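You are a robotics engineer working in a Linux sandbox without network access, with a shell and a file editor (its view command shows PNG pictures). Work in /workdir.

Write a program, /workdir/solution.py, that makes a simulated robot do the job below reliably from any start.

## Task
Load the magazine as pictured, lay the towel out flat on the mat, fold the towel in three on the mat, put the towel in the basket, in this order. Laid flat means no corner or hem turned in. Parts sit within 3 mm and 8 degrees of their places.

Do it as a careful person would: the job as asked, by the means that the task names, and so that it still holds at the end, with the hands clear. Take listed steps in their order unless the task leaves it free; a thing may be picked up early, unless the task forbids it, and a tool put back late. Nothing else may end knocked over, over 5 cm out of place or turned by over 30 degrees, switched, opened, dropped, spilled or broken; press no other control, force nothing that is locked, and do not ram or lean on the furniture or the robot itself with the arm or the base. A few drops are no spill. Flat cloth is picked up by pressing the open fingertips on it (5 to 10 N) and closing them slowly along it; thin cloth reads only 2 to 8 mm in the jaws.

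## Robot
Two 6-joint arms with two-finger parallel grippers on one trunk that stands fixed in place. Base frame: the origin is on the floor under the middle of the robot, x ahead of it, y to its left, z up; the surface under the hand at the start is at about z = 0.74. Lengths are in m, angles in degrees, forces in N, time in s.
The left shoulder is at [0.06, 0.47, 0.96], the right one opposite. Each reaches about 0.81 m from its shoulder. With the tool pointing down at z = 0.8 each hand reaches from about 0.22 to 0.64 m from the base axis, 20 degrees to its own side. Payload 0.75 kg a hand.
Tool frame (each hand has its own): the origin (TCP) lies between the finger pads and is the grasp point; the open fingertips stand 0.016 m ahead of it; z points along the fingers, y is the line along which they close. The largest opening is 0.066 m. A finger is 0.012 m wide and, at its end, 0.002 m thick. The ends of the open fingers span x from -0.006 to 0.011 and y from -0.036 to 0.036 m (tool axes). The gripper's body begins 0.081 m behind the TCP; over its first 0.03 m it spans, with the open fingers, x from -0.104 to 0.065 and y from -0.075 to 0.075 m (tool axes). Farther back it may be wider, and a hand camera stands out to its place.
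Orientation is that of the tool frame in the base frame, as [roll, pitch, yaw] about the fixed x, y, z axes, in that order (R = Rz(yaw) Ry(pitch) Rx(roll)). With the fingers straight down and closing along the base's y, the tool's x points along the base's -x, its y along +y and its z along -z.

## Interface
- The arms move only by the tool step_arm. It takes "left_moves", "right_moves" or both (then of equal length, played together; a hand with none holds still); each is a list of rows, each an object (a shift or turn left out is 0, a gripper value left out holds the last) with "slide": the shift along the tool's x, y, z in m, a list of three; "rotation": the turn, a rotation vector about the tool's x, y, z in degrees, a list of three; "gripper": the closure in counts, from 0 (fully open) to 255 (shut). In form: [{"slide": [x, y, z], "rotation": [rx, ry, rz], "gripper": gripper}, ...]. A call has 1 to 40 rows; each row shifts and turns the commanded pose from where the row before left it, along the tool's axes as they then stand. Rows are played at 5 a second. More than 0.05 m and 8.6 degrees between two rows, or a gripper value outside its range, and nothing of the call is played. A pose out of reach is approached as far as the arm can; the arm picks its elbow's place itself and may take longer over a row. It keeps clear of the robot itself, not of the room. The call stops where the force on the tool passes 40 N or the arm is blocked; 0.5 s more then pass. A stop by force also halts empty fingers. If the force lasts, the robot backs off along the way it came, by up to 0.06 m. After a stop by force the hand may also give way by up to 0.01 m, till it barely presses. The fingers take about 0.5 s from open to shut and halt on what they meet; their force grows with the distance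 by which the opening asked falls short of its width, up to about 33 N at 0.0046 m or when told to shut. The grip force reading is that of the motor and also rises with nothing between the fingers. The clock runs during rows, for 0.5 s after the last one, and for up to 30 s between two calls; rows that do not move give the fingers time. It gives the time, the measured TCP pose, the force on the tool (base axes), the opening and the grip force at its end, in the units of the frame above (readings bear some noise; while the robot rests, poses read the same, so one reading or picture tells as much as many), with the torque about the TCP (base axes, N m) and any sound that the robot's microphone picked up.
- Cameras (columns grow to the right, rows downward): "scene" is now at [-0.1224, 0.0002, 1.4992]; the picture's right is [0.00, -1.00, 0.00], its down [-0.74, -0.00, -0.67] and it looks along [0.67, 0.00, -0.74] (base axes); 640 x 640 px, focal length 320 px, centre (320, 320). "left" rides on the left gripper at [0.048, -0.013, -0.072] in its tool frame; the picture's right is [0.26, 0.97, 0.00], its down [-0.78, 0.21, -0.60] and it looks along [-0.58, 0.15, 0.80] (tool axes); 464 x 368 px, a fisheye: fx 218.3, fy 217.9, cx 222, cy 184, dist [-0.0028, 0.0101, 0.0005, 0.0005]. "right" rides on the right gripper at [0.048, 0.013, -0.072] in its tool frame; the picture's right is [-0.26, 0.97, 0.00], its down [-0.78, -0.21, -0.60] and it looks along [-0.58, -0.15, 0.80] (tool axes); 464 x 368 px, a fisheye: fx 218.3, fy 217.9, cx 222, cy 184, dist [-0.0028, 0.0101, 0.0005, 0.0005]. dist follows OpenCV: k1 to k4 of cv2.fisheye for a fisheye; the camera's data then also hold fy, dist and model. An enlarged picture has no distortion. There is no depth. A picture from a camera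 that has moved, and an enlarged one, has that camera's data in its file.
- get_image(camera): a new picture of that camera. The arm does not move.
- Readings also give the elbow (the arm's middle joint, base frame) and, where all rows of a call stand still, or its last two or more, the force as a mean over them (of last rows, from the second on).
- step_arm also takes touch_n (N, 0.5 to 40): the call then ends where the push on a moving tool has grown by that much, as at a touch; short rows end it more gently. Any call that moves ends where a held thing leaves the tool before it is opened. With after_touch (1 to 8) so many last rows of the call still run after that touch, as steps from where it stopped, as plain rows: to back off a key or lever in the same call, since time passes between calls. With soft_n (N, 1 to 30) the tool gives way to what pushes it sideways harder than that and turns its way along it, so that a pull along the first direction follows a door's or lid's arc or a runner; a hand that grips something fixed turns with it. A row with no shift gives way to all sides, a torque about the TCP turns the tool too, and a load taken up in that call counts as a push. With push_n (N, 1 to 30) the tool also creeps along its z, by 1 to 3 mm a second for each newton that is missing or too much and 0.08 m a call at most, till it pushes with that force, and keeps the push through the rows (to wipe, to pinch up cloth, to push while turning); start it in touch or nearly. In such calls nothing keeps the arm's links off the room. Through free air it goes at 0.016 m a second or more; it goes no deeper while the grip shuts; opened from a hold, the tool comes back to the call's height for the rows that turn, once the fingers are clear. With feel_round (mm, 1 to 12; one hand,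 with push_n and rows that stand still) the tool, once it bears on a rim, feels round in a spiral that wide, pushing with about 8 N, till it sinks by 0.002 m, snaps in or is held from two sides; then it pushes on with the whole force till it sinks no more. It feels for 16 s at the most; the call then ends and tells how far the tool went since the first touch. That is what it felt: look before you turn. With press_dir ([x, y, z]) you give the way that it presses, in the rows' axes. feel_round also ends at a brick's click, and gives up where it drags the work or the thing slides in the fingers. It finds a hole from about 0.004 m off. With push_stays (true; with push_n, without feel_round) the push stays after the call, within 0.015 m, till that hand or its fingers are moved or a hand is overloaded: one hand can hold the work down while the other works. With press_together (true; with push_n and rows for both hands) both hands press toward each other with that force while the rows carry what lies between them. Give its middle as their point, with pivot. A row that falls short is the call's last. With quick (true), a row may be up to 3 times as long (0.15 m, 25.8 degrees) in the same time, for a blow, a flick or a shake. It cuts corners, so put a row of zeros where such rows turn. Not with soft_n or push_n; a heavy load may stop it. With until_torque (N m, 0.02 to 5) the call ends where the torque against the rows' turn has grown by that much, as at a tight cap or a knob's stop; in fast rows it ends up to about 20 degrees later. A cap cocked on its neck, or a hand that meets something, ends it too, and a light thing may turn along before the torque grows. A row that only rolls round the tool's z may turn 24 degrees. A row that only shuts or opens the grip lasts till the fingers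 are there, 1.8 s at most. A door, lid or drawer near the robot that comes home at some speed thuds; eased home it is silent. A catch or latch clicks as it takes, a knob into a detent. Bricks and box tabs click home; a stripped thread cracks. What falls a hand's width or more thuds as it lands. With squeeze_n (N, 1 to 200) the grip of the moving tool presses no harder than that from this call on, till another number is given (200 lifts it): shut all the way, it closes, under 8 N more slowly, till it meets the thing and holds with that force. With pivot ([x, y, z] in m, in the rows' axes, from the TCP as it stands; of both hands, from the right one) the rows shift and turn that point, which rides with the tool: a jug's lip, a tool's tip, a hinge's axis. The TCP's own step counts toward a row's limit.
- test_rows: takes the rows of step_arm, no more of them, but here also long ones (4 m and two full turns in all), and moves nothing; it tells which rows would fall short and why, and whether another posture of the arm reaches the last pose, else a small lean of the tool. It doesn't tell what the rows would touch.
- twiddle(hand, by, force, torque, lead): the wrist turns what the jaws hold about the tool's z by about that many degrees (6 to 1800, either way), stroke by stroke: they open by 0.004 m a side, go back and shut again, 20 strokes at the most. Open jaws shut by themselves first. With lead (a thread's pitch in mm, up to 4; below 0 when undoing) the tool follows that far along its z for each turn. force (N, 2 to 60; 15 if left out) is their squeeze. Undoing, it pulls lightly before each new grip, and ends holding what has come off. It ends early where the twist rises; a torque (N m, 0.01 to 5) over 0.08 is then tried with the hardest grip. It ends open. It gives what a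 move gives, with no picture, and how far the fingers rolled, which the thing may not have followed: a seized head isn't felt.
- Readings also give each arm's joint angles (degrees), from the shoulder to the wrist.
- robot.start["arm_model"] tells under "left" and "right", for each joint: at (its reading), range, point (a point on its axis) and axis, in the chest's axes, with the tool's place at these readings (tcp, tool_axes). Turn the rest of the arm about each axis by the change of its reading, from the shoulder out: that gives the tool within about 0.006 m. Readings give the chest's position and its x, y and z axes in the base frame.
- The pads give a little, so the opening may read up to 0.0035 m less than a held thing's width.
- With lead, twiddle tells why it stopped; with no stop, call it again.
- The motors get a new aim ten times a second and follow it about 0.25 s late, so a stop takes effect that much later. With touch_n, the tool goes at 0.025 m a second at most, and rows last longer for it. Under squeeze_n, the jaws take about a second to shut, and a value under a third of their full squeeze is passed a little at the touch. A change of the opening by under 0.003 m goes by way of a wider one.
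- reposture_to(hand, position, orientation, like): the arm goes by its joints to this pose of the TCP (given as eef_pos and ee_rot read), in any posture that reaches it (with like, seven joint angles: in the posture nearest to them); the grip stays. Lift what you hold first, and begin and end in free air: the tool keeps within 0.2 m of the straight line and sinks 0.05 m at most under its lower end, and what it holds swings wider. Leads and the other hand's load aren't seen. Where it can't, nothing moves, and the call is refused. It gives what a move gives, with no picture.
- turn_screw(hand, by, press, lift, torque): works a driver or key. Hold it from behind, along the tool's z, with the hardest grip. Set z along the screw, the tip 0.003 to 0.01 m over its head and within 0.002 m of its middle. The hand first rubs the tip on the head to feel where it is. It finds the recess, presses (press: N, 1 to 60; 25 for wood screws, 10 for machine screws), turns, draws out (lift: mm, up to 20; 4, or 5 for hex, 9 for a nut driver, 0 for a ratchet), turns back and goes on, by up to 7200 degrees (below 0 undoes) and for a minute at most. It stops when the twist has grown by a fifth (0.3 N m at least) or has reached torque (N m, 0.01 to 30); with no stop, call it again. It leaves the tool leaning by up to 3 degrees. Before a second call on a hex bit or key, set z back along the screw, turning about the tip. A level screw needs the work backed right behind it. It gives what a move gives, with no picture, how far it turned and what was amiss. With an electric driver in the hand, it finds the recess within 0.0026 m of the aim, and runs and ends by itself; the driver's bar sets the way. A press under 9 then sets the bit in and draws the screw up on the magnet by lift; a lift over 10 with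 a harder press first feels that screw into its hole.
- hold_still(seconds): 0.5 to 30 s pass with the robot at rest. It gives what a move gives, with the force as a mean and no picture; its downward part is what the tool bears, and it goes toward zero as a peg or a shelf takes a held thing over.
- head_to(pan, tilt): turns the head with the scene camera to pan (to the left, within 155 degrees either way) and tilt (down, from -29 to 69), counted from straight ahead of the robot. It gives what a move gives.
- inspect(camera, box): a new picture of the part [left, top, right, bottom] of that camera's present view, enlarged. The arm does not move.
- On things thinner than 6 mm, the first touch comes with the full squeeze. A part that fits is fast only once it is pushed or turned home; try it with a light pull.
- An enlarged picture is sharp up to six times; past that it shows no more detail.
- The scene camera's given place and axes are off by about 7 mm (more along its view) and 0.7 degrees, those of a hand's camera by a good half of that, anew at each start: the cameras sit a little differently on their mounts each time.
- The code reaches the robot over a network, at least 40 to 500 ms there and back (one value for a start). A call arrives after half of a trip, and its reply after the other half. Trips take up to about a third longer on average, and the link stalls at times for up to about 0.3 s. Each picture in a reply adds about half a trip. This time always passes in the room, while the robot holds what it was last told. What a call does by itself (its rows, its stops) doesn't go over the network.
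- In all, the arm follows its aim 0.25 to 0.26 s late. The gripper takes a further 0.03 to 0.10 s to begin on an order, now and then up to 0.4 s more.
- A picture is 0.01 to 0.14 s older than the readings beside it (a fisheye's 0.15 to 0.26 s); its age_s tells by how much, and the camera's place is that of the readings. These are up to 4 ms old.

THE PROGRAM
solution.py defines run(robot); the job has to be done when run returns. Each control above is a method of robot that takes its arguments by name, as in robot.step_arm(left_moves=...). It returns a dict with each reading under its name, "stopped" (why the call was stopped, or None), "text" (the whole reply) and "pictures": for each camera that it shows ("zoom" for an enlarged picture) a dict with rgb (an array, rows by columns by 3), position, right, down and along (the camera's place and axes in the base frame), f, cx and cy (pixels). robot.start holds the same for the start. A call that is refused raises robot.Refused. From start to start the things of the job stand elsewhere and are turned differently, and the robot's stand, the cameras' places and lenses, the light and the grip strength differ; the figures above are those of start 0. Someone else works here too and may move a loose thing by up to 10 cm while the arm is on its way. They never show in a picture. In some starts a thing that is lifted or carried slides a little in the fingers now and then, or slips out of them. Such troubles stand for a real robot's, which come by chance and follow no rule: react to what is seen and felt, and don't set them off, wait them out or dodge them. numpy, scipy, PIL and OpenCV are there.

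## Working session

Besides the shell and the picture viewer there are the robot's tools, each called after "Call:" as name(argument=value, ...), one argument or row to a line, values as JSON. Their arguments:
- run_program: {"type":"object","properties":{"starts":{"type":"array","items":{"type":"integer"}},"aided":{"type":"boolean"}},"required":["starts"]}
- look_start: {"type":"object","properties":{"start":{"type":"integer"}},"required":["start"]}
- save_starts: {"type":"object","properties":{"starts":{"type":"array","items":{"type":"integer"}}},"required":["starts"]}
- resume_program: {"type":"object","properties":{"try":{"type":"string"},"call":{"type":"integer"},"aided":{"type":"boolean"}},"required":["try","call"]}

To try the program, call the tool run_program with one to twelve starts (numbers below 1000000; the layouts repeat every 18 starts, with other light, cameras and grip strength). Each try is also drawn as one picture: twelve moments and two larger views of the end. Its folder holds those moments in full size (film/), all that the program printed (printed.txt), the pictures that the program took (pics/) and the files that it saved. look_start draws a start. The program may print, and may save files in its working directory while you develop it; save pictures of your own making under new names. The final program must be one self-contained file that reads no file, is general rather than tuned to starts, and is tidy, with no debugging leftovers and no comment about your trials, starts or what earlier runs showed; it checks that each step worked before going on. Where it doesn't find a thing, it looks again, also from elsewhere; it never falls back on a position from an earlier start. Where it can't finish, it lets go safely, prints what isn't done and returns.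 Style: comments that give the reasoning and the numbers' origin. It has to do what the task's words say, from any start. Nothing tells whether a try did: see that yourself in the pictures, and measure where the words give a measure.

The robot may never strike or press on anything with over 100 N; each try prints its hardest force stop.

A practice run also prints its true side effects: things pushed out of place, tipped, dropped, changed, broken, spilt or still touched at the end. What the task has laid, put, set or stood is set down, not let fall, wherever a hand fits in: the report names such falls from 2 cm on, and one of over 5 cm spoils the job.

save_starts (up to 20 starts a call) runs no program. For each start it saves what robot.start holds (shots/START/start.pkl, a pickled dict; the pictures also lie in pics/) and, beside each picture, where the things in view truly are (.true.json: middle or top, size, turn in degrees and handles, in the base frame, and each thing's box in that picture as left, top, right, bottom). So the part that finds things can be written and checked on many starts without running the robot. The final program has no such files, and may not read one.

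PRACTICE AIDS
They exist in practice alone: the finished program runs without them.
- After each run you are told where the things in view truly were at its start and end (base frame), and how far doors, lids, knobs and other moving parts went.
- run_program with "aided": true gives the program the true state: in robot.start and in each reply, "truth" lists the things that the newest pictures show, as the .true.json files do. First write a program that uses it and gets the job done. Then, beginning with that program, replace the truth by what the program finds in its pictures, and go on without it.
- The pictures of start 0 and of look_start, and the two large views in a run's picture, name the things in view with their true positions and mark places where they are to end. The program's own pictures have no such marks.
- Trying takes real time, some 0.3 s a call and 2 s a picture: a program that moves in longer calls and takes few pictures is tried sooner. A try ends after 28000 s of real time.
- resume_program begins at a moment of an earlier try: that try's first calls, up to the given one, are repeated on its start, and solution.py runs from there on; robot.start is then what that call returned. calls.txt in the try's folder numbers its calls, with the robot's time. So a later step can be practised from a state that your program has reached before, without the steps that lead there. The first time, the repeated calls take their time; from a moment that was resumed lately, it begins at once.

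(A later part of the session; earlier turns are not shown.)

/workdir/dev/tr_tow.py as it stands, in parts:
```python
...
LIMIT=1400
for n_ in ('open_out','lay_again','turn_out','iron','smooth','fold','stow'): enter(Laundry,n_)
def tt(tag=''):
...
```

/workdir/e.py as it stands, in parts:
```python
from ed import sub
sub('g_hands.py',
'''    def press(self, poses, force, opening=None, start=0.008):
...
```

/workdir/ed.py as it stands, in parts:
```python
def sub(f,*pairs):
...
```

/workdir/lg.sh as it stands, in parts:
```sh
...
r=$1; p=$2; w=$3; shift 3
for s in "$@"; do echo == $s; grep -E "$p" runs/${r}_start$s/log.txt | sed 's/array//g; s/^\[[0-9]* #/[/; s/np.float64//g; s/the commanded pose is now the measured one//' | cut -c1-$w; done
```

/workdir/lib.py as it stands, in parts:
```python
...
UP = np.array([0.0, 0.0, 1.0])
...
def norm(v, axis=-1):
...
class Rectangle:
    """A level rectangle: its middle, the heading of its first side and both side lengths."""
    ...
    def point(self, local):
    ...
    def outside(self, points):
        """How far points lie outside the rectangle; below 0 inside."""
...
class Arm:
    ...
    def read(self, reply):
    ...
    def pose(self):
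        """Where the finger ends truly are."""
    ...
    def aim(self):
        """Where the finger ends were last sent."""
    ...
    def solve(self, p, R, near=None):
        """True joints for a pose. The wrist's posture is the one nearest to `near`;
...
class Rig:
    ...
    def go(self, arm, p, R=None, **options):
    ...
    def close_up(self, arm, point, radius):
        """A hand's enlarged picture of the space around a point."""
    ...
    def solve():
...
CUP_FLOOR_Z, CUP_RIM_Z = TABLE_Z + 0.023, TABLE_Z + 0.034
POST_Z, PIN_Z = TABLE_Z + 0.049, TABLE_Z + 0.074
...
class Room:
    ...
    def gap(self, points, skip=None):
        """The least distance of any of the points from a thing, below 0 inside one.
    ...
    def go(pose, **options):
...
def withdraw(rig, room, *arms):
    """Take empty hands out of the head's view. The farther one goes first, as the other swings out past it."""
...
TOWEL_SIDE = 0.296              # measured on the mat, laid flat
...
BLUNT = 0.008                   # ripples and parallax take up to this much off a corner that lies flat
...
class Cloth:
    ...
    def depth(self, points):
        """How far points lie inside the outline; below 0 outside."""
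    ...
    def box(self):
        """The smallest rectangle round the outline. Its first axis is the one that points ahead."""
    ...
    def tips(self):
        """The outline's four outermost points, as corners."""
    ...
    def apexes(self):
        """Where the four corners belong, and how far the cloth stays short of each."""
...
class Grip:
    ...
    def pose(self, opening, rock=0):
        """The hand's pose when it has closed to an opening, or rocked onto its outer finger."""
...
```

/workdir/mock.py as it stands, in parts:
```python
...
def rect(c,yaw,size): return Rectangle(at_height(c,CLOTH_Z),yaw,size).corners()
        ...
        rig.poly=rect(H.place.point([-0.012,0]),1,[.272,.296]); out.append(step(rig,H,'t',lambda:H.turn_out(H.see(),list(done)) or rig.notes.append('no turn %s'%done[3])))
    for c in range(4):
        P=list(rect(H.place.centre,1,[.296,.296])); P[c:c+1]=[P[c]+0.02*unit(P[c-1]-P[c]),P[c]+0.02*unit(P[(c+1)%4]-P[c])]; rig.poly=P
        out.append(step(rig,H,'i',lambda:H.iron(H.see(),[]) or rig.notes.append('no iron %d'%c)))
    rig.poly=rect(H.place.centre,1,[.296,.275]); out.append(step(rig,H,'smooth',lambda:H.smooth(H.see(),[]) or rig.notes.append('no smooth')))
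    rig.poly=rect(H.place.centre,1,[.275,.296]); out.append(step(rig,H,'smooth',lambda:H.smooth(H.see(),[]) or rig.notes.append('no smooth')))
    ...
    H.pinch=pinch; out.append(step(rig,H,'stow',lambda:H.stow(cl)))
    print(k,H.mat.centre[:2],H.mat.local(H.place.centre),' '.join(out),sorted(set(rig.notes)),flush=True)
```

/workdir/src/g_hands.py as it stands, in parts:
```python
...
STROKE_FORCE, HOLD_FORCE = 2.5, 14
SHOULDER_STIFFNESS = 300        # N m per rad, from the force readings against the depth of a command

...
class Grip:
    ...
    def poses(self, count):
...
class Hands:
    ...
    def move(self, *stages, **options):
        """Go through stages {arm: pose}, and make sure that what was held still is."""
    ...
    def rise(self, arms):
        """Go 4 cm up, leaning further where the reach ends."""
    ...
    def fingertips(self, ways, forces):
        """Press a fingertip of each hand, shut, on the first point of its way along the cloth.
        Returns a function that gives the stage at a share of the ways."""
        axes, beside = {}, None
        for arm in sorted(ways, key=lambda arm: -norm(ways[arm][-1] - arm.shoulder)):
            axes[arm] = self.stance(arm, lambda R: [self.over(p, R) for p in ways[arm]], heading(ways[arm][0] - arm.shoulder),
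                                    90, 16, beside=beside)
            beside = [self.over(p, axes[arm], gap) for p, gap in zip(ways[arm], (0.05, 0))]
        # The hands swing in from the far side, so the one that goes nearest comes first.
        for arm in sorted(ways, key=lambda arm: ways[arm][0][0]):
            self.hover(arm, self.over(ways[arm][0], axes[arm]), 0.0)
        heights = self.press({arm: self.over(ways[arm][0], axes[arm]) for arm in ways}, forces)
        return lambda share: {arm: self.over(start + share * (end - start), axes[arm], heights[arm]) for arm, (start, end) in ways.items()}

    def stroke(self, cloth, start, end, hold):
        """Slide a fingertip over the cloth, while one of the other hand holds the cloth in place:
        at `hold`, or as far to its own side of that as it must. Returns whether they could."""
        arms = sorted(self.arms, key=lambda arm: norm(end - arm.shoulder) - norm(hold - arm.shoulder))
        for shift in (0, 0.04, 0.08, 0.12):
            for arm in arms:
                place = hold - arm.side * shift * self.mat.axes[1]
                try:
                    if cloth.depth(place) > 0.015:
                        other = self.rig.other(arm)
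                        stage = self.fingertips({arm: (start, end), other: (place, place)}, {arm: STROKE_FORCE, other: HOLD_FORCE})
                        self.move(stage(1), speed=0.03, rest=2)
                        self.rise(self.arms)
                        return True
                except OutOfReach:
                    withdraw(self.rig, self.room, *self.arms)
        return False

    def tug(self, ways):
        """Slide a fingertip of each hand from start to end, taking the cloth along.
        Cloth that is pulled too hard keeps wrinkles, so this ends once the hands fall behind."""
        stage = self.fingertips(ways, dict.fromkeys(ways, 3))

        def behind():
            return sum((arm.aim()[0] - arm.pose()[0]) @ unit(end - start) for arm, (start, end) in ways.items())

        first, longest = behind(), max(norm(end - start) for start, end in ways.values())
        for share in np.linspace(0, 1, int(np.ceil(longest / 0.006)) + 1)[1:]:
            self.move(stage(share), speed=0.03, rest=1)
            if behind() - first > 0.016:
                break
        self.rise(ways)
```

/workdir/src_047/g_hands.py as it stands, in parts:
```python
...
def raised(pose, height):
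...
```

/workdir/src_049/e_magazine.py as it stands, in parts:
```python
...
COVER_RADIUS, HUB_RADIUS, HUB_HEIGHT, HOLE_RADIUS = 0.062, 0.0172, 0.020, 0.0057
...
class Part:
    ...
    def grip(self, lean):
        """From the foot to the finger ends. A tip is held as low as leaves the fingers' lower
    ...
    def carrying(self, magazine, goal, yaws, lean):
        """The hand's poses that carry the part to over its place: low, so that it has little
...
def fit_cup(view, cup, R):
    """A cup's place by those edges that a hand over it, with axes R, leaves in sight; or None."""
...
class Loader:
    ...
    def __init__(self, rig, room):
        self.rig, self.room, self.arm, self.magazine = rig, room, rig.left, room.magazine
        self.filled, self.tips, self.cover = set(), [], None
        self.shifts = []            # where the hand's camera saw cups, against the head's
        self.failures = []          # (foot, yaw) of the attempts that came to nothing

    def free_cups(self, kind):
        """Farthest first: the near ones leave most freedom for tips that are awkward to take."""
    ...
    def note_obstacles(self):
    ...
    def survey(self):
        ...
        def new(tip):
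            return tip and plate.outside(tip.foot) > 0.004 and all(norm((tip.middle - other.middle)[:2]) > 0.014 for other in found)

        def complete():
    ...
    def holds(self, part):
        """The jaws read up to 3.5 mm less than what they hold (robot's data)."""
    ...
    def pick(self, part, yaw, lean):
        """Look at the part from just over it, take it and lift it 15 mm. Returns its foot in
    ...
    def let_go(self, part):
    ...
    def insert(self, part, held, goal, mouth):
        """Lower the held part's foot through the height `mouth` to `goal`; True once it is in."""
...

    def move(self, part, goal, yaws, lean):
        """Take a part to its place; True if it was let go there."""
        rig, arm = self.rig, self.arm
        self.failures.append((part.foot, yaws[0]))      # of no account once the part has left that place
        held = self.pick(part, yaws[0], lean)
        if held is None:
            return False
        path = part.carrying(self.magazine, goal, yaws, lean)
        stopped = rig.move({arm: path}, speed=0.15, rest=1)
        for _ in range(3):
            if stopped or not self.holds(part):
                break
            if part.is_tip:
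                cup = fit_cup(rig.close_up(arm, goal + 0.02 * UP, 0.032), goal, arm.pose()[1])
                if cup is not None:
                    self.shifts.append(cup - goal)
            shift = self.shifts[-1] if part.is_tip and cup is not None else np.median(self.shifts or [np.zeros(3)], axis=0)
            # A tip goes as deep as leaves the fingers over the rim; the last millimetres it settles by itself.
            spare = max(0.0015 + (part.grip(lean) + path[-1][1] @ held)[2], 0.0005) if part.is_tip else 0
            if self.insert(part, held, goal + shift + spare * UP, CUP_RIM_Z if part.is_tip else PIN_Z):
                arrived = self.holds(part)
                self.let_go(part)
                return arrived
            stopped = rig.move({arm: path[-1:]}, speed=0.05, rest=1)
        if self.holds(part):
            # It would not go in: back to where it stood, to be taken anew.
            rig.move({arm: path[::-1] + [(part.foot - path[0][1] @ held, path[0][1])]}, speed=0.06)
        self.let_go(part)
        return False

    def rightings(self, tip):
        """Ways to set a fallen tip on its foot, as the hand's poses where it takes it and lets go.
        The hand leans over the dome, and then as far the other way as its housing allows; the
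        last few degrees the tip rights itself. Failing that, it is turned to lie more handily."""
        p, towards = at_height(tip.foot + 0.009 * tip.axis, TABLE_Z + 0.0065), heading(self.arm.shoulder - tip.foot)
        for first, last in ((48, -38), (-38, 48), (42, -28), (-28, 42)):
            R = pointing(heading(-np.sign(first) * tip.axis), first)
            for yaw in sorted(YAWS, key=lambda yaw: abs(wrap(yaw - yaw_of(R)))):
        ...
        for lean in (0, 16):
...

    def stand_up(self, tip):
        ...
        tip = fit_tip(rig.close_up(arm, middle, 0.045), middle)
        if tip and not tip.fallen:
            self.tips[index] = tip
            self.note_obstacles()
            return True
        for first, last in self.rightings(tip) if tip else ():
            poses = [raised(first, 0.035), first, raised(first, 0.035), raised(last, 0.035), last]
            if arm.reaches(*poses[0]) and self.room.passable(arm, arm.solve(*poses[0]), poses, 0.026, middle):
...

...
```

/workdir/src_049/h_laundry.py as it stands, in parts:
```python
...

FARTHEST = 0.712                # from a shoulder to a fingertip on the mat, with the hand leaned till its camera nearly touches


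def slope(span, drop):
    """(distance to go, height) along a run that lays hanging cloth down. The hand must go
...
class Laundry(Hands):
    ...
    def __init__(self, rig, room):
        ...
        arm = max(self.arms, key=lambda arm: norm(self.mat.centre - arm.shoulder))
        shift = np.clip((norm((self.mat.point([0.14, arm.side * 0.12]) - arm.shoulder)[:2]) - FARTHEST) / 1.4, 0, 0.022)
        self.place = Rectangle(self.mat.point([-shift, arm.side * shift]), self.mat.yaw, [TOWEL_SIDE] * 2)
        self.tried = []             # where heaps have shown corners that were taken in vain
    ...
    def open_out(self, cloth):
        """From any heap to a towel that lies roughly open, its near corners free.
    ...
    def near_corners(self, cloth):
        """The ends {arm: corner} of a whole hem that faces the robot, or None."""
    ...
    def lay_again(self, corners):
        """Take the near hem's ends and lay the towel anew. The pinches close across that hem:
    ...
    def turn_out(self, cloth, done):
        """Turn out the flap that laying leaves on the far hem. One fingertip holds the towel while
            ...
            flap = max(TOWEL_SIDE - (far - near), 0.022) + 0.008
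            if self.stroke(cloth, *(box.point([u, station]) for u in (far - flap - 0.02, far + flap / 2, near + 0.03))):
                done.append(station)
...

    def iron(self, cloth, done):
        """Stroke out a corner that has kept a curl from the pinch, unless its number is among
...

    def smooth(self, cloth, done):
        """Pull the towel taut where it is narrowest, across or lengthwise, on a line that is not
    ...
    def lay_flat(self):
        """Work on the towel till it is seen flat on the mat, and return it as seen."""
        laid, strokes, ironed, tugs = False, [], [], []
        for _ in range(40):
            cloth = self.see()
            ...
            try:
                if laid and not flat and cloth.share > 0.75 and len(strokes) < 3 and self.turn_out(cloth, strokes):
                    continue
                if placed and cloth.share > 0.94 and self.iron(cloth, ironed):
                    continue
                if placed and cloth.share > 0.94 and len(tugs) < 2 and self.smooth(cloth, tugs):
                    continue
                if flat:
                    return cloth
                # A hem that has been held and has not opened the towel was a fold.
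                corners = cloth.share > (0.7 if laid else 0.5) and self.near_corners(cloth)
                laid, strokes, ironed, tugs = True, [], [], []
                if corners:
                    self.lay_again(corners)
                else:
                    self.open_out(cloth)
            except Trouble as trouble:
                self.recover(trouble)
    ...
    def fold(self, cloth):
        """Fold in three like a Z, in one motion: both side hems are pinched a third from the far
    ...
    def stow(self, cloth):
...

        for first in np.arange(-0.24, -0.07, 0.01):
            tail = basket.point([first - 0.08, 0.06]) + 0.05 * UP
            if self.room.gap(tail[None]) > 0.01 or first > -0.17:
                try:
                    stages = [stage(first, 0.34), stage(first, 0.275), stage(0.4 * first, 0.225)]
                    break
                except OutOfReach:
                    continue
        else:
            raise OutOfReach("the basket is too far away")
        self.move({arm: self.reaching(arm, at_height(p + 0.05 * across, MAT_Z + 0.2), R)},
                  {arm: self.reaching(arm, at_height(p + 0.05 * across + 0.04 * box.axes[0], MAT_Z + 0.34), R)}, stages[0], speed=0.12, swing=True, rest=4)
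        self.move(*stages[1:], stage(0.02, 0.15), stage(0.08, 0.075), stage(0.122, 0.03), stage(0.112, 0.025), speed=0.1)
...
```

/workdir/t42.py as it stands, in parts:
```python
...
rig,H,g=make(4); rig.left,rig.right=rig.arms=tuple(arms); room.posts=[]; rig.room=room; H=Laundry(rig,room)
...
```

```bash
cd /workdir && cp -r src src_050 && cat > e51.py <<'EOF'
from ed import sub
import re
sub('g_hands.py', '''        Returns a function that gives the stage at a share of the ways."""''', '''        Returns a function that gives the stage at a share of the ways."""''')
s=open('src/g_hands.py').read()
a=s.index('    def stroke(self'); b=s.index('    def tug(self')
s=s[:a]+'''    def stroke(self, cloth, start, way, lengths, hold):
        """Slide a fingertip over the cloth, by the greater of two lengths or as far as its arm
        reaches, but by the lesser at least. A fingertip of the other hand holds the cloth in
        place: at `hold`, or as far to its own side of that as it must. Returns whether they could."""
        arms = sorted(self.arms, key=lambda arm: norm(start - arm.shoulder) - norm(hold - arm.shoulder))
        for shift in (0, 0.03, 0.06, 0.09):
            for arm in arms:
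                other, place = self.rig.other(arm), hold - arm.side * shift * self.mat.axes[1]
                reached = [length for length in np.linspace(*lengths, 8) if norm((start + length * way - arm.shoulder)[:2]) < FARTHEST]
                if not reached or norm((place - other.shoulder)[:2]) > FARTHEST or cloth.depth(place) < 0.012:
                    continue
                try:
                    stage = self.fingertips({arm: (start, start + reached[-1] * way), other: (place, place)},
                                            {arm: STROKE_FORCE, other: HOLD_FORCE})
                except OutOfReach:
                    withdraw(self.rig, self.room, *self.arms)
                    continue
                # After 4 cm it has caught what it is to push, and lifts off the layer below.
                stages = [stage(min(length / reached[-1], 1)) for length in (0.04, 0.05, reached[-1])]
                for later in stages[1:]:
                    later[arm] = raised(later[arm], 0.0065)
                self.move(*stages, speed=0.03, rest=2)
                self.rise(self.arms)
                return True
        return False

'''+s[b:]
s=s.replace('''SHOULDER_STIFFNESS = 300 ''','''FARTHEST = 0.712                # from a shoulder to a fingertip on the mat, with the hand leaned till its camera nearly touches
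SHOULDER_STIFFNESS = 300 ''')
open('src/g_hands.py','w').write(s)
s=open('src/h_laundry.py').read()
s=s.replace('''FARTHEST = 0.712                # from a shoulder to a fingertip on the mat, with the hand leaned till its camera nearly touches


''','''
''')
a=s.index('    def iron(self'); b=s.index('    def smooth(self')
s=s[:a]+s[b:]
open('src/h_laundry.py','w').write(s)
sub('h_laundry.py','''            if self.stroke(cloth, *(box.point([u, station]) for u in (far - flap - 0.02, far + flap / 2, near + 0.03))):''',
'''            if self.stroke(cloth, box.point([far - flap - 0.02, station]), box.axes[0], (0.02 + 1.3 * flap, 0.012 + 2 * flap),
                           box.point([near + 0.025, station])):''',
''' / 1.4, 0, 0.022)
        self.place = Rectangle(self.mat.point([-shift, arm.side * shift]), self.mat.yaw, [TOWEL_SIDE] * 2)''',
''' / 1.4, 0, 0.028)
        self.place = Rectangle(self.mat.point([-shift, arm.side * min(shift, 0.022)]), self.mat.yaw, [TOWEL_SIDE] * 2)''',
'''        laid, strokes, ironed, tugs = False, [], [], []
        for _ in range(40):''','''        layings, strokes, tugs = 0, [], []
        for _ in range(80):''',
'''                if laid and not flat and cloth.share > 0.75 and len(strokes) < 3 and self.turn_out(cloth, strokes):
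                    continue
                if placed and cloth.share > 0.94 and self.iron(cloth, ironed):
                    continue
                if placed and cloth.share > 0.94 and len(tugs) < 2 and self.smooth(cloth, tugs):
                    continue
                if flat:
                    return cloth
                # A hem that has been held and has not opened the towel was a fold.
                corners = cloth.share > (0.7 if laid else 0.5) and self.near_corners(cloth)
                laid, strokes, ironed, tugs = True, [], [], []
                if corners:
                    self.lay_again(corners)
                else:
                    self.open_out(cloth)
''','''                if layings and not flat and cloth.share > 0.75 and len(strokes) < 3 and self.turn_out(cloth, strokes):
                    continue
                if placed and cloth.share > 0.94 and cloth.apexes()[1].max() < 2 * BLUNT and len(tugs) < 2 and self.smooth(cloth, tugs):
                    continue
                if flat:
                    return cloth
                # A hem that has been held and has not opened the towel was a fold.
                corners = cloth.share > (0.7 if layings else 0.5) and self.near_corners(cloth)
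                layings, strokes, tugs = layings + 1, [], []
                # What four layings by the hem have not shaken out, a fresh start may.
                if corners and layings % 5:
                    self.lay_again(corners)
                else:
                    self.open_out(cloth)
''',
'''        for first in np.arange(-0.24, -0.07, 0.01):
            tail = basket.point([first - 0.08, 0.06]) + 0.05 * UP
            if self.room.gap(tail[None]) > 0.01 or first > -0.17:
                try:
                    stages = [stage(first, 0.34), stage(first, 0.275), stage(0.4 * first, 0.225)]
                    break
                except OutOfReach:
                    continue
        else:
''','''        for first in np.arange(-0.24, -0.07, 0.01):
            tail = basket.point([first - 0.08, 0.06]) + 0.05 * UP
            if self.room.gap(tail[None]) > 0.01 or first > -0.17:
                try:
                    stages = [stage(first, 0.325), stage(first, 0.275), stage(0.4 * first, 0.225)]
                except OutOfReach:
                    continue
                # The wrist turns wildly where it is nearly straight.
                if all(arm.solve(*poses[arm])[4] > np.radians(20) for poses in stages):
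                    break
        else:
''')
EOF
python3 e51.py && sed -i "s/'turn_out','iron',/'turn_out',/" dev/tr_tow.py && python3 - <<'EOF'
s=open('mock.py').read()
a=s.index('    for c in range(4):'); b=s.index("    rig.poly=rect(H.place.centre,1,[.296,.275])")
s=s[:a]+s[b:]
s=s.replace("    print(k,H.mat.centre[:2]","    out.append('low %s'%np.round(H.right.lowbend)) if 0 else 0\n    print(k,H.mat.centre[:2]")
open('mock.py','w').write(s)
EOF
./mkwhole.sh; ./mk.sh 500 | sed 's/open.*stow [0-9/]*//'; python3 t42.py | head -50
```

```text
undefined STATE 2477
0 [ 0.52  -0.025] [0. 0.]  []
1 [ 0.42  -0.025] [0. 0.]  []
2 [ 0.47  -0.175] [-0.028  0.022]  []
3 [ 0.47  -0.075] [0. 0.]  []
4 [0.52  0.025] [0. 0.]  []
5 [ 0.42  -0.125] [0. 0.]  []
6 [ 0.42  -0.125] [0. 0.]  []
7 [ 0.42  -0.025] [0. 0.]  []
8 [ 0.42  -0.125] [0. 0.]  []
9 [ 0.47  -0.025] [0. 0.]  []
10 [ 0.42  -0.025] [0. 0.]  []
11 [ 0.42  -0.025] [0. 0.]  []
12 [ 0.57  -0.075] [-0.028  0.022]  ['no turn -0.12']
13 [ 0.42  -0.125] [0. 0.]  []
14 [ 0.42  -0.125] [0. 0.]  []
15 [ 0.52  -0.025] [0. 0.]  []
16 [ 0.47  -0.075] [0. 0.]  []
17 [ 0.42  -0.125] [0. 0.]  []
[ 0.7469 -0.3675  0.74  ] -96.04992997888884 [0.5065 0.0272 0.744 ] [-0.015  -0.0025  0.0029] [-1.5136 -0.2102  0.3494  4.9144 -0.7691 -1.2991]
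--
0 [ 51.  37.  91. -24.  32.  68.] [ 0.42  -0.076  0.785]
2 [ 52.  35.  89. -22.  36.  66.] [ 0.419 -0.069  0.812]
4 [ 53.  35.  84. -20.  41.  65.] [ 0.419 -0.054  0.832]
6 [ 54.  35.  80. -19.  45.  64.] [ 0.418 -0.039  0.852]
--
0 [ 55.  35.  74. -20.  52.  63.] [ 0.421 -0.034  0.874]
2 [ 56.  36.  64. -20.  65.  60.] [ 0.42  -0.029  0.92 ]
4 [ 56.  36.  56. -20.  73.  57.] [ 0.425 -0.026  0.964]
6 [ 56.  36.  49. -20.  75.  55.] [ 0.438 -0.022  1.004]
8 [ 55.  36.  42. -20.  78.  53.] [ 0.449 -0.023  1.044]
10 [ 54.  36.  36. -20.  81.  51.] [ 0.457 -0.027  1.084]
12 [ 50.  38.  36. -24.  72.  55.] [ 0.515 -0.038  1.081]
14 [ 46.  41.  36. -29.  64.  59.] [ 0.568 -0.054  1.079]
16 [ 43.  43.  36. -33.  55.  63.] [ 0.617 -0.072  1.079]
18 [ 39.  45.  36. -38.  46.  66.] [ 0.66  -0.093  1.079]
20 [ 35.  47.  36. -42.  38.  70.] [ 0.698 -0.115  1.078]
22 [ 32.  50.  36. -47.  29.  74.] [ 0.73  -0.136  1.075]
24 [ 28.  52.  36. -51.  20.  78.] [ 0.757 -0.157  1.069]
26 [ 28.  52.  36. -51.  20.  78.] [ 0.757 -0.157  1.069]
28 [ 28.  52.  36. -51.  20.  78.] [ 0.757 -0.157  1.069]
--
0 [ 28.  52.  37. -49.  21.  76.] [ 0.757 -0.157  1.052]
2 [ 28.  54.  37. -45.  22.  72.] [ 0.757 -0.157  1.019]
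4 [ 25.  51.  41. -32.  26.  57.] [ 0.753 -0.193  1.005]
6 [ 22.  50.  41. -22.  33.  44.] [ 0.749 -0.229  0.99 ]
8 [ 20.  50.  39. -16.  42.  35.] [ 0.746 -0.265  0.976]
10 [ 17.  51.  38. -13.  48.  30.] [ 0.742 -0.297  0.958]
12 [ 14.  51.  40. -11.  49.  26.] [ 0.739 -0.327  0.937]
14 [12. 52. 40. -9. 51. 22.] [ 0.736 -0.357  0.915]
16 [ 9. 54. 39. -8. 54. 18.] [ 0.733 -0.386  0.894]
18 [ 7. 55. 41. -7. 53. 16.] [ 0.73  -0.41   0.864]
20 [ 5. 58. 41. -6. 52. 13.] [ 0.728 -0.434  0.834]
22 [ 2. 60. 41. -4. 51. 11.] [ 0.725 -0.456  0.808]
24 [ 0. 62. 42. -3. 50.  8.] [ 0.723 -0.477  0.785]
26 [ 0. 64. 41. -3. 50.  8.] [ 0.723 -0.478  0.769]
[[-175.      175.    ]
 [-104.       70.    ]
 [  23.2317  178.    ]
 [-175.      175.    ]
 [-105.      126.    ]
 [-175.      175.    ]]
```

```bash
cd /workdir && cat > e52.py <<'EOF'
from ed import sub
s=open('src/e_magazine.py').read()
a=s.index('    def move(self, part, goal'); b=s.index('    def rightings(self')
s=s[:a]+'''    def deliver(self, part, held, goal, lean):
        """From over its place, make up to three attempts to put the held part in; True once it is."""
        rig, arm, over = self.rig, self.arm, self.arm.aim()
        for _ in range(3):
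            if not self.holds(part):
                break
            cup = fit_cup(rig.close_up(arm, goal + 0.02 * UP, 0.032), goal, arm.pose()[1]) if part.is_tip else None
            if cup is not None:
                self.shifts.append(cup - goal)
            shift = np.median(self.shifts or [np.zeros(3)], axis=0) if cup is None else self.shifts[-1]
            # A tip goes as deep as leaves the fingers over the rim; the last millimetres it settles by itself.
            spare = max(0.0015 + (part.grip(lean) + over[1] @ held)[2], 0.0005) if part.is_tip else 0
            if self.insert(part, held, goal + shift + spare * UP, CUP_RIM_Z if part.is_tip else PIN_Z):
                return self.holds(part)
            rig.go(arm, *over, speed=0.05, rest=1)
        return False

    def move(self, part, goal, yaws, lean):
        """Take a part to its place; True if it was let go there."""
        rig, arm = self.rig, self.arm
        self.failures.append((part.foot, yaws[0]))      # of no account once the part has left that place
        held = self.pick(part, yaws[0], lean)
        if held is None:
            return False
        path = part.carrying(self.magazine, goal, yaws, lean)
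        try:
            arrived = not rig.move({arm: path}, speed=0.15, rest=1) and self.deliver(part, held, goal, lean)
        except OutOfReach:
            arrived = False
        if self.holds(part) and not arrived:
            # Back to where it stood, to be taken anew.
            nearest = np.argmin([norm(p - arm.pose()[0]) for p, _ in path])
            rig.move({arm: path[nearest::-1] + [(part.foot - path[0][1] @ held, path[0][1])]}, speed=0.06)
        self.let_go(part)
        return arrived

'''+s[b:]
open('src/e_magazine.py','w').write(s)
sub('e_magazine.py','''            return tip and plate.outside(tip.foot) > 0.004 and all(norm((tip.middle - other.middle)[:2]) > 0.014 for other in found)
''','''            taken = [(other.middle, 0.014) for other in found] + [(cover, COVER_RADIUS)] * (cover is not None)
            taken += [(phantom, 0.014) for phantom in self.phantoms if tip and tip.fallen]
            return tip and plate.outside(tip.foot) > 0.004 and all(norm((tip.middle - middle)[:2]) > radius for middle, radius in taken)
''','''        self.failures = []          # (foot, yaw) of the attempts that came to nothing
''','''        self.failures = []          # (foot, yaw) of the attempts that came to nothing
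        self.phantoms = []          # where something seemed a fallen tip from afar, and was none
''','''        if tip and not tip.fallen:
            self.tips[index] = tip
            self.note_obstacles()
            return True
        for first, last in self.rightings(tip) if tip else ():
''','''        if tip is None:
            self.phantoms.append(middle)
            return False
        if not tip.fallen:
            self.tips[index] = tip
            self.note_obstacles()
            return True
        for first, last in self.rightings(tip):
''')
EOF
python3 e52.py && ./mkwhole.sh && cat dev/tr_mag.py dev/topple.py dev/whole.py dev/e15.py; cat build.sh mkwhole.sh; cat dev/*.py | grep -n "def towel_truth"
```

```text
undefined STATE 2489
trace(Loader,'survey',lambda s,a,r:([t.kind[0]+'_'*t.fallen for t in s.tips],sorted(map(int,s.filled)),s.cover and s.cover.foot))
trace(Loader,'pick',lambda s,a,r:(a[0].kind,a[0].foot,int(a[1]),a[2],None if r is None else mm(r),s.arm.opening))
trace(Loader,'insert',lambda s,a,r:(r,mm(s.shifts[-1]) if s.shifts else None,mm(s.arm.pose()[0]+s.arm.pose()[1]@a[1]-a[2])))
trace(Loader,'move'); trace(Loader,'stand_up',lambda s,a,r:(a[0].foot,int(heading(a[0].axis))))
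_mv0=Loader.move; _cnt=[0]
def _topple(s,part,goal,yaws,lean):
    _cnt[0]+=1
    if _cnt[0] not in (3,8) or lean or s.room.mat.centre[0]>0.445: return _mv0(s,part,goal,yaws,lean)
    rig,arm=s.rig,s.arm
    if s.pick(part,yaws[0],lean) is None: return False
    p=at_height(part.foot,TABLE_Z+0.04)
    if _cnt[0]==3: rig.go(arm,p,pointing(yaws[0],46),speed=0.1); rig.go(arm,p-0.018*UP,speed=0.05)
    else: rig.go(arm,p,pointing(yaws[0])@turn([0.6,0,0]),speed=0.1)
    s.let_go(part); log('TOPPLED'); return False
Loader.move=_topple


# ----------------------------------------------------------------------------
# The whole job
# ----------------------------------------------------------------------------

STEPS = {"loaded": "load the magazine", "flat": "lay the towel flat",
         "folded": "fold the towel in three", "stowed": "put the towel in the basket"}


def attempt(robot, step, *arguments):
    """Do a step; if it gives up, say why. Returns whether it came to its end."""
    try:
        step(*arguments)
    except (Trouble, robot.Refused) as reason:
        print("Giving up, as %s." % reason)
        return False
    return True


def main(robot):
    rig, done = Rig(robot), []
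    try:
        room = Room(rig, calibrate(rig))
    except (Trouble, robot.Refused) as reason:
        print("Giving up, as %s." % reason)
    else:
        loader, laundry = Loader(rig, room), Laundry(rig, room)
        loaded = attempt(robot, loader.run)
        # The towel does not depend on the magazine, so it is done in any case.
        if not attempt(robot, laundry.run, done):
            attempt(robot, laundry.give_up_hold)
        done += ["loaded"] * loaded
        attempt(robot, withdraw, rig, room, *rig.arms)
    missing = [text for step, text in STEPS.items() if step not in done]
    print("Not done: %s." % "; ".join(missing) if missing else "All four steps are done.")
_cal=calibrate
def calibrate(rig):
    mat=_cal(rig); dump_state(rig,mat)
    if 'truth' in rig.robot.start: rig.tshift=mat.centre-[x for x in rig.robot.start['truth'] if x['name']=='mat'][0]['top']
    return mat
def main(robot):
    rig,mat=begin(robot); room=Room(rig,mat); log('call',rig.robot.n)
    try: Loader(rig,room).run()
    except Trouble as e: print(e)
    print('call',rig.robot.n)
#!/bin/bash
# usage: build.sh experiment.py   (dev build)
cd /workdir; cat src/[a-y]_*.py > lib.py; cat lib.py dev/hooks.py "$@" > solution.py; python3 chk.py solution.py
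#!/bin/bash
cd /workdir; sed 's/^def run(robot)/def main(robot)/' src/z_main.py > dev/whole.py
cat >> dev/whole.py <<'EOT'
_cal=calibrate
def calibrate(rig):
    mat=_cal(rig); dump_state(rig,mat)
    if 'truth' in rig.robot.start: rig.tshift=mat.centre-[x for x in rig.robot.start['truth'] if x['name']=='mat'][0]['top']
    return mat
EOT
./build.sh dev/tr_mag.py dev/tr_tow.py dev/whole.py
983:def towel_truth(rig):
```

Call:
run_program(
  starts=[38,40,48,14,16,18],
)

```text
start 38: the program ran to its end; ended at 1511 s after 802 calls; force stops 0; side effects: none; picture: runs/051_start38/film.png
truly, at the start (base frame, m): plain weld tip middle [0.353, 0.07, 0.751], turned 127.0 degrees; plain weld tip middle [0.391, 0.183, 0.751], turned -98.0 degrees; plain weld tip middle [0.344, 0.342, 0.751], turned -110.0 degrees; plain weld tip middle [0.34, 0.113, 0.751], turned 18.0 degrees; plain weld tip middle [0.462, 0.268, 0.751], turned 86.0 degrees; coated weld tip middle [0.299, 0.155, 0.751], turned 98.0 degrees; coated weld tip middle [0.442, 0.042, 0.751], turned -164.0 degrees; coated weld tip middle [0.31, 0.06, 0.751], turned -6.0 degrees; coated weld tip middle [0.344, 0.159, 0.751], turned 90.0 degrees; coated weld tip middle [0.615, 0.192, 0.751], turned 85.0 degrees; magazine cover middle [0.57, 0.309, 0.75], turned 13.0 degrees; towel middle [0.374, -0.55, 0.758], its own corners [[0.439, -0.538, 0.741], [0.385, -0.653, 0.742], [0.353, -0.672, 0.768], [0.353, -0.489, 0.741]], 34% lying open; mat top [0.47, -0.175, 0.744], turned -90.0 degrees; basket top [0.651, -0.55, 0.744], turned -95.0 degrees
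truly, at the end (base frame, m): plain weld tip middle [0.585, 0.127, 0.775], turned 125.0 degrees; plain weld tip middle [0.496, 0.126, 0.775], turned -98.0 degrees; plain weld tip middle [0.512, 0.15, 0.775], turned -110.0 degrees; plain weld tip middle [0.54, 0.158, 0.775], turned 72.0 degrees; coated weld tip middle [0.495, 0.097, 0.775], turned 99.0 degrees; coated weld tip middle [0.585, 0.098, 0.775], turned -164.0 degrees; coated weld tip middle [0.54, 0.065, 0.775], turned 9.0 degrees; coated weld tip middle [0.512, 0.074, 0.775], turned 90.0 degrees; magazine cover middle [0.54, 0.112, 0.798], turned -1.0 degrees; towel middle [0.435, -0.146, 0.746], its own corners [[0.58, -0.289, 0.745], [0.579, -0.019, 0.745], [0.291, 0.002, 0.748], [0.286, -0.285, 0.751]], 98% lying open; mat top [0.47, -0.175, 0.744], turned -90.0 degrees; basket top [0.651, -0.55, 0.744], turned -95.0 degrees
EXC SystemError('limit') ['attempt', 'run', 'lay_flat', 'g']
wall 3536

start 40: the program ran to its end; ended at 1517 s after 824 calls; force stops 0; side effects: none; picture: runs/051_start40/film.png
truly, at the start (base frame, m): plain weld tip middle [0.481, 0.337, 0.751], turned -141.0 degrees; plain weld tip middle [0.431, 0.247, 0.751], turned 91.0 degrees; plain weld tip middle [0.353, 0.518, 0.751], turned -9.0 degrees; plain weld tip middle [0.606, 0.483, 0.751], turned -155.0 degrees; plain weld tip middle [0.369, 0.361, 0.751], turned 0.0 degrees; coated weld tip middle [0.643, 0.438, 0.751], turned -155.0 degrees; coated weld tip middle [0.434, 0.323, 0.751], turned 5.0 degrees; coated weld tip middle [0.469, 0.423, 0.751], turned -52.0 degrees; coated weld tip middle [0.489, 0.287, 0.751], turned 59.0 degrees; coated weld tip middle [0.368, 0.27, 0.751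], turned -109.0 degrees; magazine cover middle [0.56, 0.587, 0.75], turned 166.0 degrees; towel middle [0.432, -0.29, 0.757], its own corners [[0.434, -0.263, 0.741], [0.479, -0.368, 0.741], [0.487, -0.38, 0.785], [0.339, -0.237, 0.741]], 31% lying open; mat top [0.52, 0.025, 0.744], turned -90.0 degrees; basket top [0.755, -0.368, 0.744], turned -97.0 degrees
truly, at the end (base frame, m): plain weld tip middle [0.618, 0.349, 0.775], turned -139.0 degrees; plain weld tip middle [0.59, 0.359, 0.775], turned 106.0 degrees; coated weld tip middle [0.562, 0.274, 0.775], turned 4.0 degrees; coated weld tip middle [0.618, 0.274, 0.775], turned 59.0 degrees; coated weld tip middle [0.545, 0.297, 0.775], turned -94.0 degrees; magazine cover middle [0.56, 0.587, 0.75], turned 166.0 degrees; towel middle [0.742, -0.386, 0.75], its own corners [[0.713, -0.237, 0.745], [0.777, -0.246, 0.76], [0.769, -0.528, 0.755], [0.696, -0.516, 0.75]], 34% lying open; mat top [0.52, 0.025, 0.744], turned -90.0 degrees; basket top [0.755, -0.368, 0.744], turned -97.0 degrees
Giving up, as not all tips are in the magazine.
Trying again, as the towel's corner is not where it was.
Trying again, as a move was cut short (row 22 (row 22: the arm can't take that pose from this posture; short by 0.029 m and 2.0 degrees)).
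Not done: load the magazine.
wall 2862

start 48: the program ran to its end; ended at 1005 s after 503 calls; force stops 0; side effects: none; picture: runs/051_start48/film.png
truly, at the start (base frame, m): plain weld tip middle [0.592, 0.374, 0.751], turned -171.0 degrees; plain weld tip middle [0.618, 0.328, 0.751], turned 44.0 degrees; plain weld tip middle [0.461, 0.468, 0.751], turned 170.0 degrees; plain weld tip middle [0.515, 0.436, 0.751], turned 6.0 degrees; coated weld tip middle [0.436, 0.27, 0.751], turned 121.0 degrees; coated weld tip middle [0.478, 0.231, 0.751], turned -17.0 degrees; coated weld tip middle [0.412, 0.15, 0.751], turned -105.0 degrees; coated weld tip middle [0.428, 0.228, 0.751], turned -52.0 degrees; coated weld tip middle [0.45, 0.352, 0.751], turned -47.0 degrees; magazine cover middle [0.699, 0.447, 0.75], turned -59.0 degrees; towel middle [0.484, -0.377, 0.758], its own corners [[0.477, -0.354, 0.741], [0.525, -0.459, 0.741], [0.521, -0.489, 0.747], [0.403, -0.283, 0.741]], 32% lying open; mat top [0.57, -0.075, 0.744], turned -90.0 degrees; basket top [0.686, -0.462, 0.744], turned -89.0 degrees
truly, at the end (base frame, m): coated weld tip middle [0.667, 0.174, 0.775], turned -106.0 degrees; magazine cover middle [0.64, 0.211, 0.798], turned -74.0 degrees; towel middle [0.676, -0.472, 0.75], its own corners [[0.72, -0.34, 0.774], [0.646, -0.322, 0.747], [0.639, -0.61, 0.748], [0.711, -0.611, 0.771]], 32% lying open; mat top [0.57, -0.075, 0.744], turned -90.0 degrees; basket top [0.686, -0.462, 0.744], turned -89.0 degrees
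All four steps are done.
wall 1855

start 14: the program ran to its end; ended at 1607 s after 786 calls; force stops 0; side effects: none; picture: runs/051_start14/film.png
truly, at the start (base frame, m): plain weld tip middle [0.318, 0.16, 0.751], turned -127.0 degrees; plain weld tip middle [0.36, 0.315, 0.751], turned 39.0 degrees; plain weld tip middle [0.544, 0.253, 0.751], turned 90.0 degrees; plain weld tip middle [0.325, 0.225, 0.751], turned -168.0 degrees; plain weld tip middle [0.368, 0.136, 0.751], turned 161.0 degrees; coated weld tip middle [0.266, 0.185, 0.751], turned 94.0 degrees; coated weld tip middle [0.345, 0.371, 0.751], turned 133.0 degrees; coated weld tip middle [0.233, 0.246, 0.751], turned -45.0 degrees; coated weld tip middle [0.25, 0.124, 0.751], turned 116.0 degrees; coated weld tip middle [0.418, 0.078, 0.751], turned 28.0 degrees; magazine cover middle [0.536, 0.406, 0.75], turned -4.0 degrees; towel middle [0.358, -0.502, 0.757], its own corners [[0.39, -0.454, 0.749], [0.408, -0.581, 0.741], [0.414, -0.606, 0.742], [0.264, -0.425, 0.744]], 32% lying open; mat top [0.42, -0.125, 0.744], turned -90.0 degrees; basket top [0.695, -0.384, 0.744], turned -110.0 degrees; leaflet middle [0.725, 0.106, 0.873], turned -94.0 degrees
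truly, at the end (base frame, m): plain weld tip middle [0.49, 0.208, 0.775], turned -126.0 degrees; plain weld tip middle [0.534, 0.176, 0.775], turned 90.0 degrees; plain weld tip middle [0.445, 0.177, 0.775], turned -168.0 degrees; plain weld tip middle [0.518, 0.2, 0.775], turned 176.0 degrees; coated weld tip middle [0.491, 0.115, 0.775], turned 124.0 degrees; coated weld tip middle [0.463, 0.123, 0.775], turned 118.0 degrees; coated weld tip middle [0.233, 0.246, 0.751], turned -45.0 degrees; coated weld tip middle [0.534, 0.148, 0.775], turned 116.0 degrees; coated weld tip middle [0.517, 0.124, 0.775], turned 77.0 degrees; magazine cover middle [0.536, 0.406, 0.75], turned -4.0 degrees; towel middle [0.679, -0.396, 0.75], its own corners [[0.674, -0.533, 0.76], [0.725, -0.277, 0.759], [0.721, -0.246, 0.751], [0.609, -0.506, 0.745]], 35% lying open; mat top [0.42, -0.125, 0.744], turned -90.0 degrees; basket top [0.695, -0.384, 0.744], turned -110.0 degrees
Giving up, as not all tips are in the magazine.
Trying again, as a move was cut short (row 24 (row 24: the arm can't take that pose from this posture; short by 0.026 m and 4.0 degrees)).
Trying again, as the towel's corner is not where it was.
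Trying again, as the towel's corner is not where it was.
Not done: load the magazine.
wall 3193

start 16: the program ran to its end; ended at 1405 s after 820 calls; force stops 0; side effects: none; picture: runs/051_start16/film.png
truly, at the start (base frame, m): plain weld tip middle [0.454, 0.174, 0.751], turned 103.0 degrees; plain weld tip middle [0.366, 0.259, 0.751], turned 112.0 degrees; plain weld tip middle [0.347, 0.199, 0.751], turned 166.0 degrees; plain weld tip middle [0.39, 0.201, 0.751], turned 4.0 degrees; plain weld tip middle [0.472, 0.321, 0.751], turned -178.0 degrees; coated weld tip middle [0.325, 0.145, 0.751], turned -131.0 degrees; coated weld tip middle [0.44, 0.216, 0.751], turned 79.0 degrees; coated weld tip middle [0.33, 0.42, 0.751], turned 175.0 degrees; coated weld tip middle [0.461, 0.272, 0.751], turned -91.0 degrees; coated weld tip middle [0.594, 0.322, 0.751], turned 77.0 degrees; magazine cover middle [0.529, 0.496, 0.75], turned -38.0 degrees; towel middle [0.425, -0.426, 0.759], its own corners [[0.422, -0.411, 0.741], [0.453, -0.508, 0.761], [0.386, -0.546, 0.741], [0.391, -0.309, 0.742]], 32% lying open; mat top [0.47, -0.075, 0.744], turned -90.0 degrees; basket top [0.751, -0.405, 0.744], turned -65.0 degrees
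truly, at the end (base frame, m): plain weld tip middle [0.585, 0.226, 0.775], turned 120.0 degrees; plain weld tip middle [0.512, 0.25, 0.775], turned -164.0 degrees; plain weld tip middle [0.54, 0.258, 0.775], turned 19.0 degrees; coated weld tip middle [0.512, 0.174, 0.775], turned -116.0 degrees; coated weld tip middle [0.495, 0.197, 0.775], turned 173.0 degrees; coated weld tip middle [0.541, 0.165, 0.775], turned -92.0 degrees; magazine cover middle [0.54, 0.212, 0.798], turned -68.0 degrees; towel middle [0.49, -0.06, 0.747], its own corners [[0.649, -0.192, 0.747], [0.367, -0.181, 0.76], [0.354, 0.072, 0.764], [0.595, 0.05, 0.745]], 89% lying open; mat top [0.47, -0.075, 0.744], turned -90.0 degrees; basket top [0.751, -0.405, 0.744], turned -65.0 degrees
Trying again, as the towel slipped from the left hand.
Trying again, as the towel's corner is not where it was.
Trying again, as the towel's corner is not where it was.
Trying again, as the towel's corner is not where it was.
Trying again, as the towel's corner is not where it was.
EXC SystemError('limit') ['attempt', 'run', 'lay_flat', 'g']
wall 2963

start 18: the program ran to its end; ended at 591 s after 379 calls; force stops 0; side effects: none; picture: runs/051_start18/film.png
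truly, at the start (base frame, m): plain weld tip middle [0.448, 0.213, 0.751], turned 18.0 degrees; plain weld tip middle [0.494, 0.366, 0.751], turned -99.0 degrees; plain weld tip middle [0.407, 0.33, 0.751], turned 72.0 degrees; plain weld tip middle [0.455, 0.5, 0.751], turned 86.0 degrees; plain weld tip middle [0.417, 0.292, 0.751], turned 19.0 degrees; coated weld tip middle [0.507, 0.184, 0.751], turned -117.0 degrees; coated weld tip middle [0.344, 0.35, 0.751], turned -109.0 degrees; coated weld tip middle [0.396, 0.485, 0.751], turned -16.0 degrees; coated weld tip middle [0.432, 0.372, 0.751], turned 55.0 degrees; coated weld tip middle [0.478, 0.319, 0.751], turned 169.0 degrees; magazine cover middle [0.62, 0.415, 0.75], turned 9.0 degrees; towel middle [0.464, -0.33, 0.759], its own corners [[0.489, -0.303, 0.741], [0.511, -0.411, 0.741], [0.496, -0.441, 0.748], [0.361, -0.245, 0.741]], 35% lying open; mat top [0.52, -0.025, 0.744], turned -90.0 degrees; basket top [0.672, -0.422, 0.744], turned -93.0 degrees
truly, at the end (base frame, m): plain weld tip middle [0.635, 0.276, 0.775], turned 17.0 degrees; coated weld tip middle [0.634, 0.247, 0.775], turned -117.0 degrees; magazine cover middle [0.59, 0.262, 0.798], turned 10.0 degrees; towel middle [0.667, -0.415, 0.749], its own corners [[0.714, -0.272, 0.754], [0.681, -0.26, 0.746], [0.608, -0.54, 0.745], [0.699, -0.562, 0.753]], 37% lying open; mat top [0.52, -0.025, 0.744], turned -90.0 degrees; basket top [0.672, -0.422, 0.744], turned -93.0 degrees
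All four steps are done.
wall 1086
```

```bash
cd /workdir; for s in 40 14; do echo == $s; grep -n "survey\|pick\|stand_up\|move F" runs/051_start$s/log.txt | sed 's/array//g; s/  */ /g' | cut -c1-170 | tail -32; done
```

```text
== 40
2:[92 #57 v25] pick ('plain', ([0.6087, 0.4843, 0.74 ]), 0, 0, ([-0.9, 0.1, 10.4]), 0.0145)
5:[110 #73 v28] pick ('plain', ([0.4838, 0.3392, 0.74 ]), -15, 0, ([-0.8, 0.2, 9.4]), 0.0145)
8:[128 #89 v31] pick ('plain', ([0.4332, 0.25 , 0.74 ]), -30, 0, ([-1.1, 0.6, 9.5]), 0.0145)
12:[150 #107 v34] pick ('plain', ([0.3716, 0.3633, 0.74 ]), -15, 0, ([-0.7, 0.6, 10.2]), 0.0145)
15:[169 #123 v37] pick ('plain', ([0.355 , 0.5198, 0.74 ]), 15, 0, ([-0.6, 0.7, 10.6]), 0.0145)
18:[187 #139 v40] pick ('coated', ([0.646 , 0.4395, 0.74 ]), 0, 4, ([-0.3, 0.6, 10.9]), 0.0145)
21:[204 #155 v43] pick ('coated', ([0.4919, 0.2887, 0.74 ]), -30, 0, ([-0. , 0.7, 10.1]), 0.0145)
24:[223 #171 v46] pick ('coated', ([0.4708, 0.4254, 0.74 ]), -15, 0, ([-1.1, 0.4, 9.6]), 0.0145)
27:[242 #187 v49] pick ('coated', ([0.437 , 0.3256, 0.74 ]), -15, 0, ([-0.3, 0.3, 10.2]), 0.0145)
30:[259 #203 v52] pick ('coated', ([0.3702, 0.2731, 0.74 ]), -30, 0, ([-0.6, 0.6, 10.7]), 0.0145)
33:[286 #217 v56] survey (['c_'], [0, 1, 2, 3, 4, 5, 6, 7, 9], ([0.5632, 0.5888, 0.74 ]))
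34:[292 #220 v57] stand_up (([0.5758, 0.2334, 0.748 ]), 0)
35:[315 #229 v61] survey ([], [0, 1, 2, 3, 4, 5, 6, 7, 9], ([0.5632, 0.5888, 0.74 ]))
36:[334 #236 v65] survey ([], [0, 1, 2, 3, 4, 5, 6, 7, 9], ([0.5632, 0.5888, 0.74 ]))
37:[353 #243 v69] survey ([], [0, 1, 2, 3, 4, 5, 6, 7, 9], ([0.5632, 0.5888, 0.74 ]))
38:[367 #248 v72] survey (['c_'], [0, 1, 2, 3, 4, 5, 6, 7, 9], ([0.5632, 0.5888, 0.74 ]))
39:[374 #251 v73] stand_up (([0.6068, 0.2339, 0.748 ]), 90)
40:[388 #256 v75] survey (['c_'], [0, 1, 2, 3, 4, 5, 6, 7, 9], ([0.5632, 0.5888, 0.74 ]))
41:[393 #259 v76] stand_up (([0.6268, 0.2416, 0.748 ]), 110)
42:[399 #262 v77] survey (['c_'], [0, 1, 2, 3, 4, 5, 6, 7, 9], ([0.5642, 0.5888, 0.74 ]))
43:[407 #265 v78] stand_up (([0.2234, 0.5748, 0.748 ]), 10)
44:[411 #269 v79] pick ('coated', ([0.2332, 0.5648, 0.74 ]), 0, -4, None, 0.0436)
45:[411 #269 v79] move False
46:[422 #274 v81] survey (['c_'], [0, 1, 2, 3, 4, 5, 6, 7, 9], ([0.5632, 0.5888, 0.74 ]))
47:[426 #277 v82] stand_up (([0.7486, 0.2188, 0.748 ]), -59)
48:[446 #284 v85] survey (['c_'], [0, 1, 2, 3, 4, 5, 6, 7, 9], ([0.5632, 0.5888, 0.74 ]))
49:[452 #287 v86] stand_up (([0.6033, 0.2354, 0.748 ]), 90)
50:[475 #296 v90] survey ([], [0, 1, 2, 3, 4, 5, 6, 7, 9], ([0.5642, 0.5888, 0.74 ]))
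51:[475 #297 v91] survey (['c_'], [0, 1, 2, 3, 4, 5, 6, 7, 9], ([0.5632, 0.5888, 0.74 ]))
52:[483 #300 v92] stand_up (([0.2234, 0.5748, 0.748 ]), 10)
53:[485 #302 v93] pick ('coated', ([0.2347, 0.5663, 0.74 ]), 30, -4, None, 0.0436)
54:[485 #302 v93] move False
== 14
33:[328 #210 v53] pick ('coated', ([0.2249, 0.2357, 0.74 ]), -150, 16, None, 0.0441)
34:[328 #210 v53] move False
35:[337 #213 v54] survey (['c'], [0, 1, 2, 3, 4, 6, 7, 8, 9], ([0.5299, 0.3937, 0.74 ]))
36:[347 #216 v55] pick ('coated', ([0.2249, 0.2357, 0.74 ]), -150, 16, None, 0.0441)
37:[347 #216 v55] move False
38:[355 #219 v56] survey (['c'], [0, 1, 2, 3, 4, 6, 7, 8, 9], ([0.5299, 0.3937, 0.74 ]))
39:[365 #222 v57] pick ('coated', ([0.2249, 0.2337, 0.74 ]), -150, 16, None, 0.0441)
40:[365 #222 v57] move False
41:[373 #225 v58] survey (['c'], [0, 1, 2, 3, 4, 6, 7, 8, 9], ([0.5299, 0.3937, 0.74 ]))
42:[383 #228 v59] pick ('coated', ([0.2249, 0.2337, 0.74 ]), -150, 16, None, 0.0441)
43:[383 #228 v59] move False
44:[391 #231 v60] survey (['c'], [0, 1, 2, 3, 4, 6, 7, 8, 9], ([0.5299, 0.3937, 0.74 ]))
45:[401 #234 v61] pick ('coated', ([0.2249, 0.2337, 0.74 ]), -150, 16, None, 0.0441)
46:[401 #234 v61] move False
47:[409 #237 v62] survey (['c'], [0, 1, 2, 3, 4, 6, 7, 8, 9], ([0.5299, 0.3937, 0.74 ]))
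48:[419 #240 v63] pick ('coated', ([0.2249, 0.2357, 0.74 ]), -150, 16, None, 0.0441)
49:[419 #240 v63] move False
50:[427 #243 v64] survey (['c'], [0, 1, 2, 3, 4, 6, 7, 8, 9], ([0.5299, 0.3937, 0.74 ]))
51:[437 #246 v65] pick ('coated', ([0.2249, 0.2337, 0.74 ]), -150, 16, None, 0.0441)
52:[437 #246 v65] move False
53:[446 #249 v66] survey (['c'], [0, 1, 2, 3, 4, 6, 7, 8, 9], ([0.5299, 0.3937, 0.74 ]))
54:[456 #252 v67] pick ('coated', ([0.2249, 0.2337, 0.74 ]), -150, 16, None, 0.0441)
55:[456 #252 v67] move False
56:[464 #255 v68] survey (['c'], [0, 1, 2, 3, 4, 6, 7, 8, 9], ([0.5299, 0.3937, 0.74 ]))
57:[474 #258 v69] pick ('coated', ([0.2249, 0.2357, 0.74 ]), -150, 16, None, 0.0441)
58:[474 #258 v69] move False
59:[482 #261 v70] survey (['c'], [0, 1, 2, 3, 4, 6, 7, 8, 9], ([0.5299, 0.3937, 0.74 ]))
60:[492 #264 v71] pick ('coated', ([0.2249, 0.2337, 0.74 ]), -150, 16, None, 0.0441)
61:[492 #264 v71] move False
62:[500 #267 v72] survey (['c'], [0, 1, 2, 3, 4, 6, 7, 8, 9], ([0.5299, 0.3937, 0.74 ]))
63:[510 #270 v73] pick ('coated', ([0.2249, 0.2357, 0.74 ]), -150, 16, None, 0.0441)
64:[510 #270 v73] move False
```

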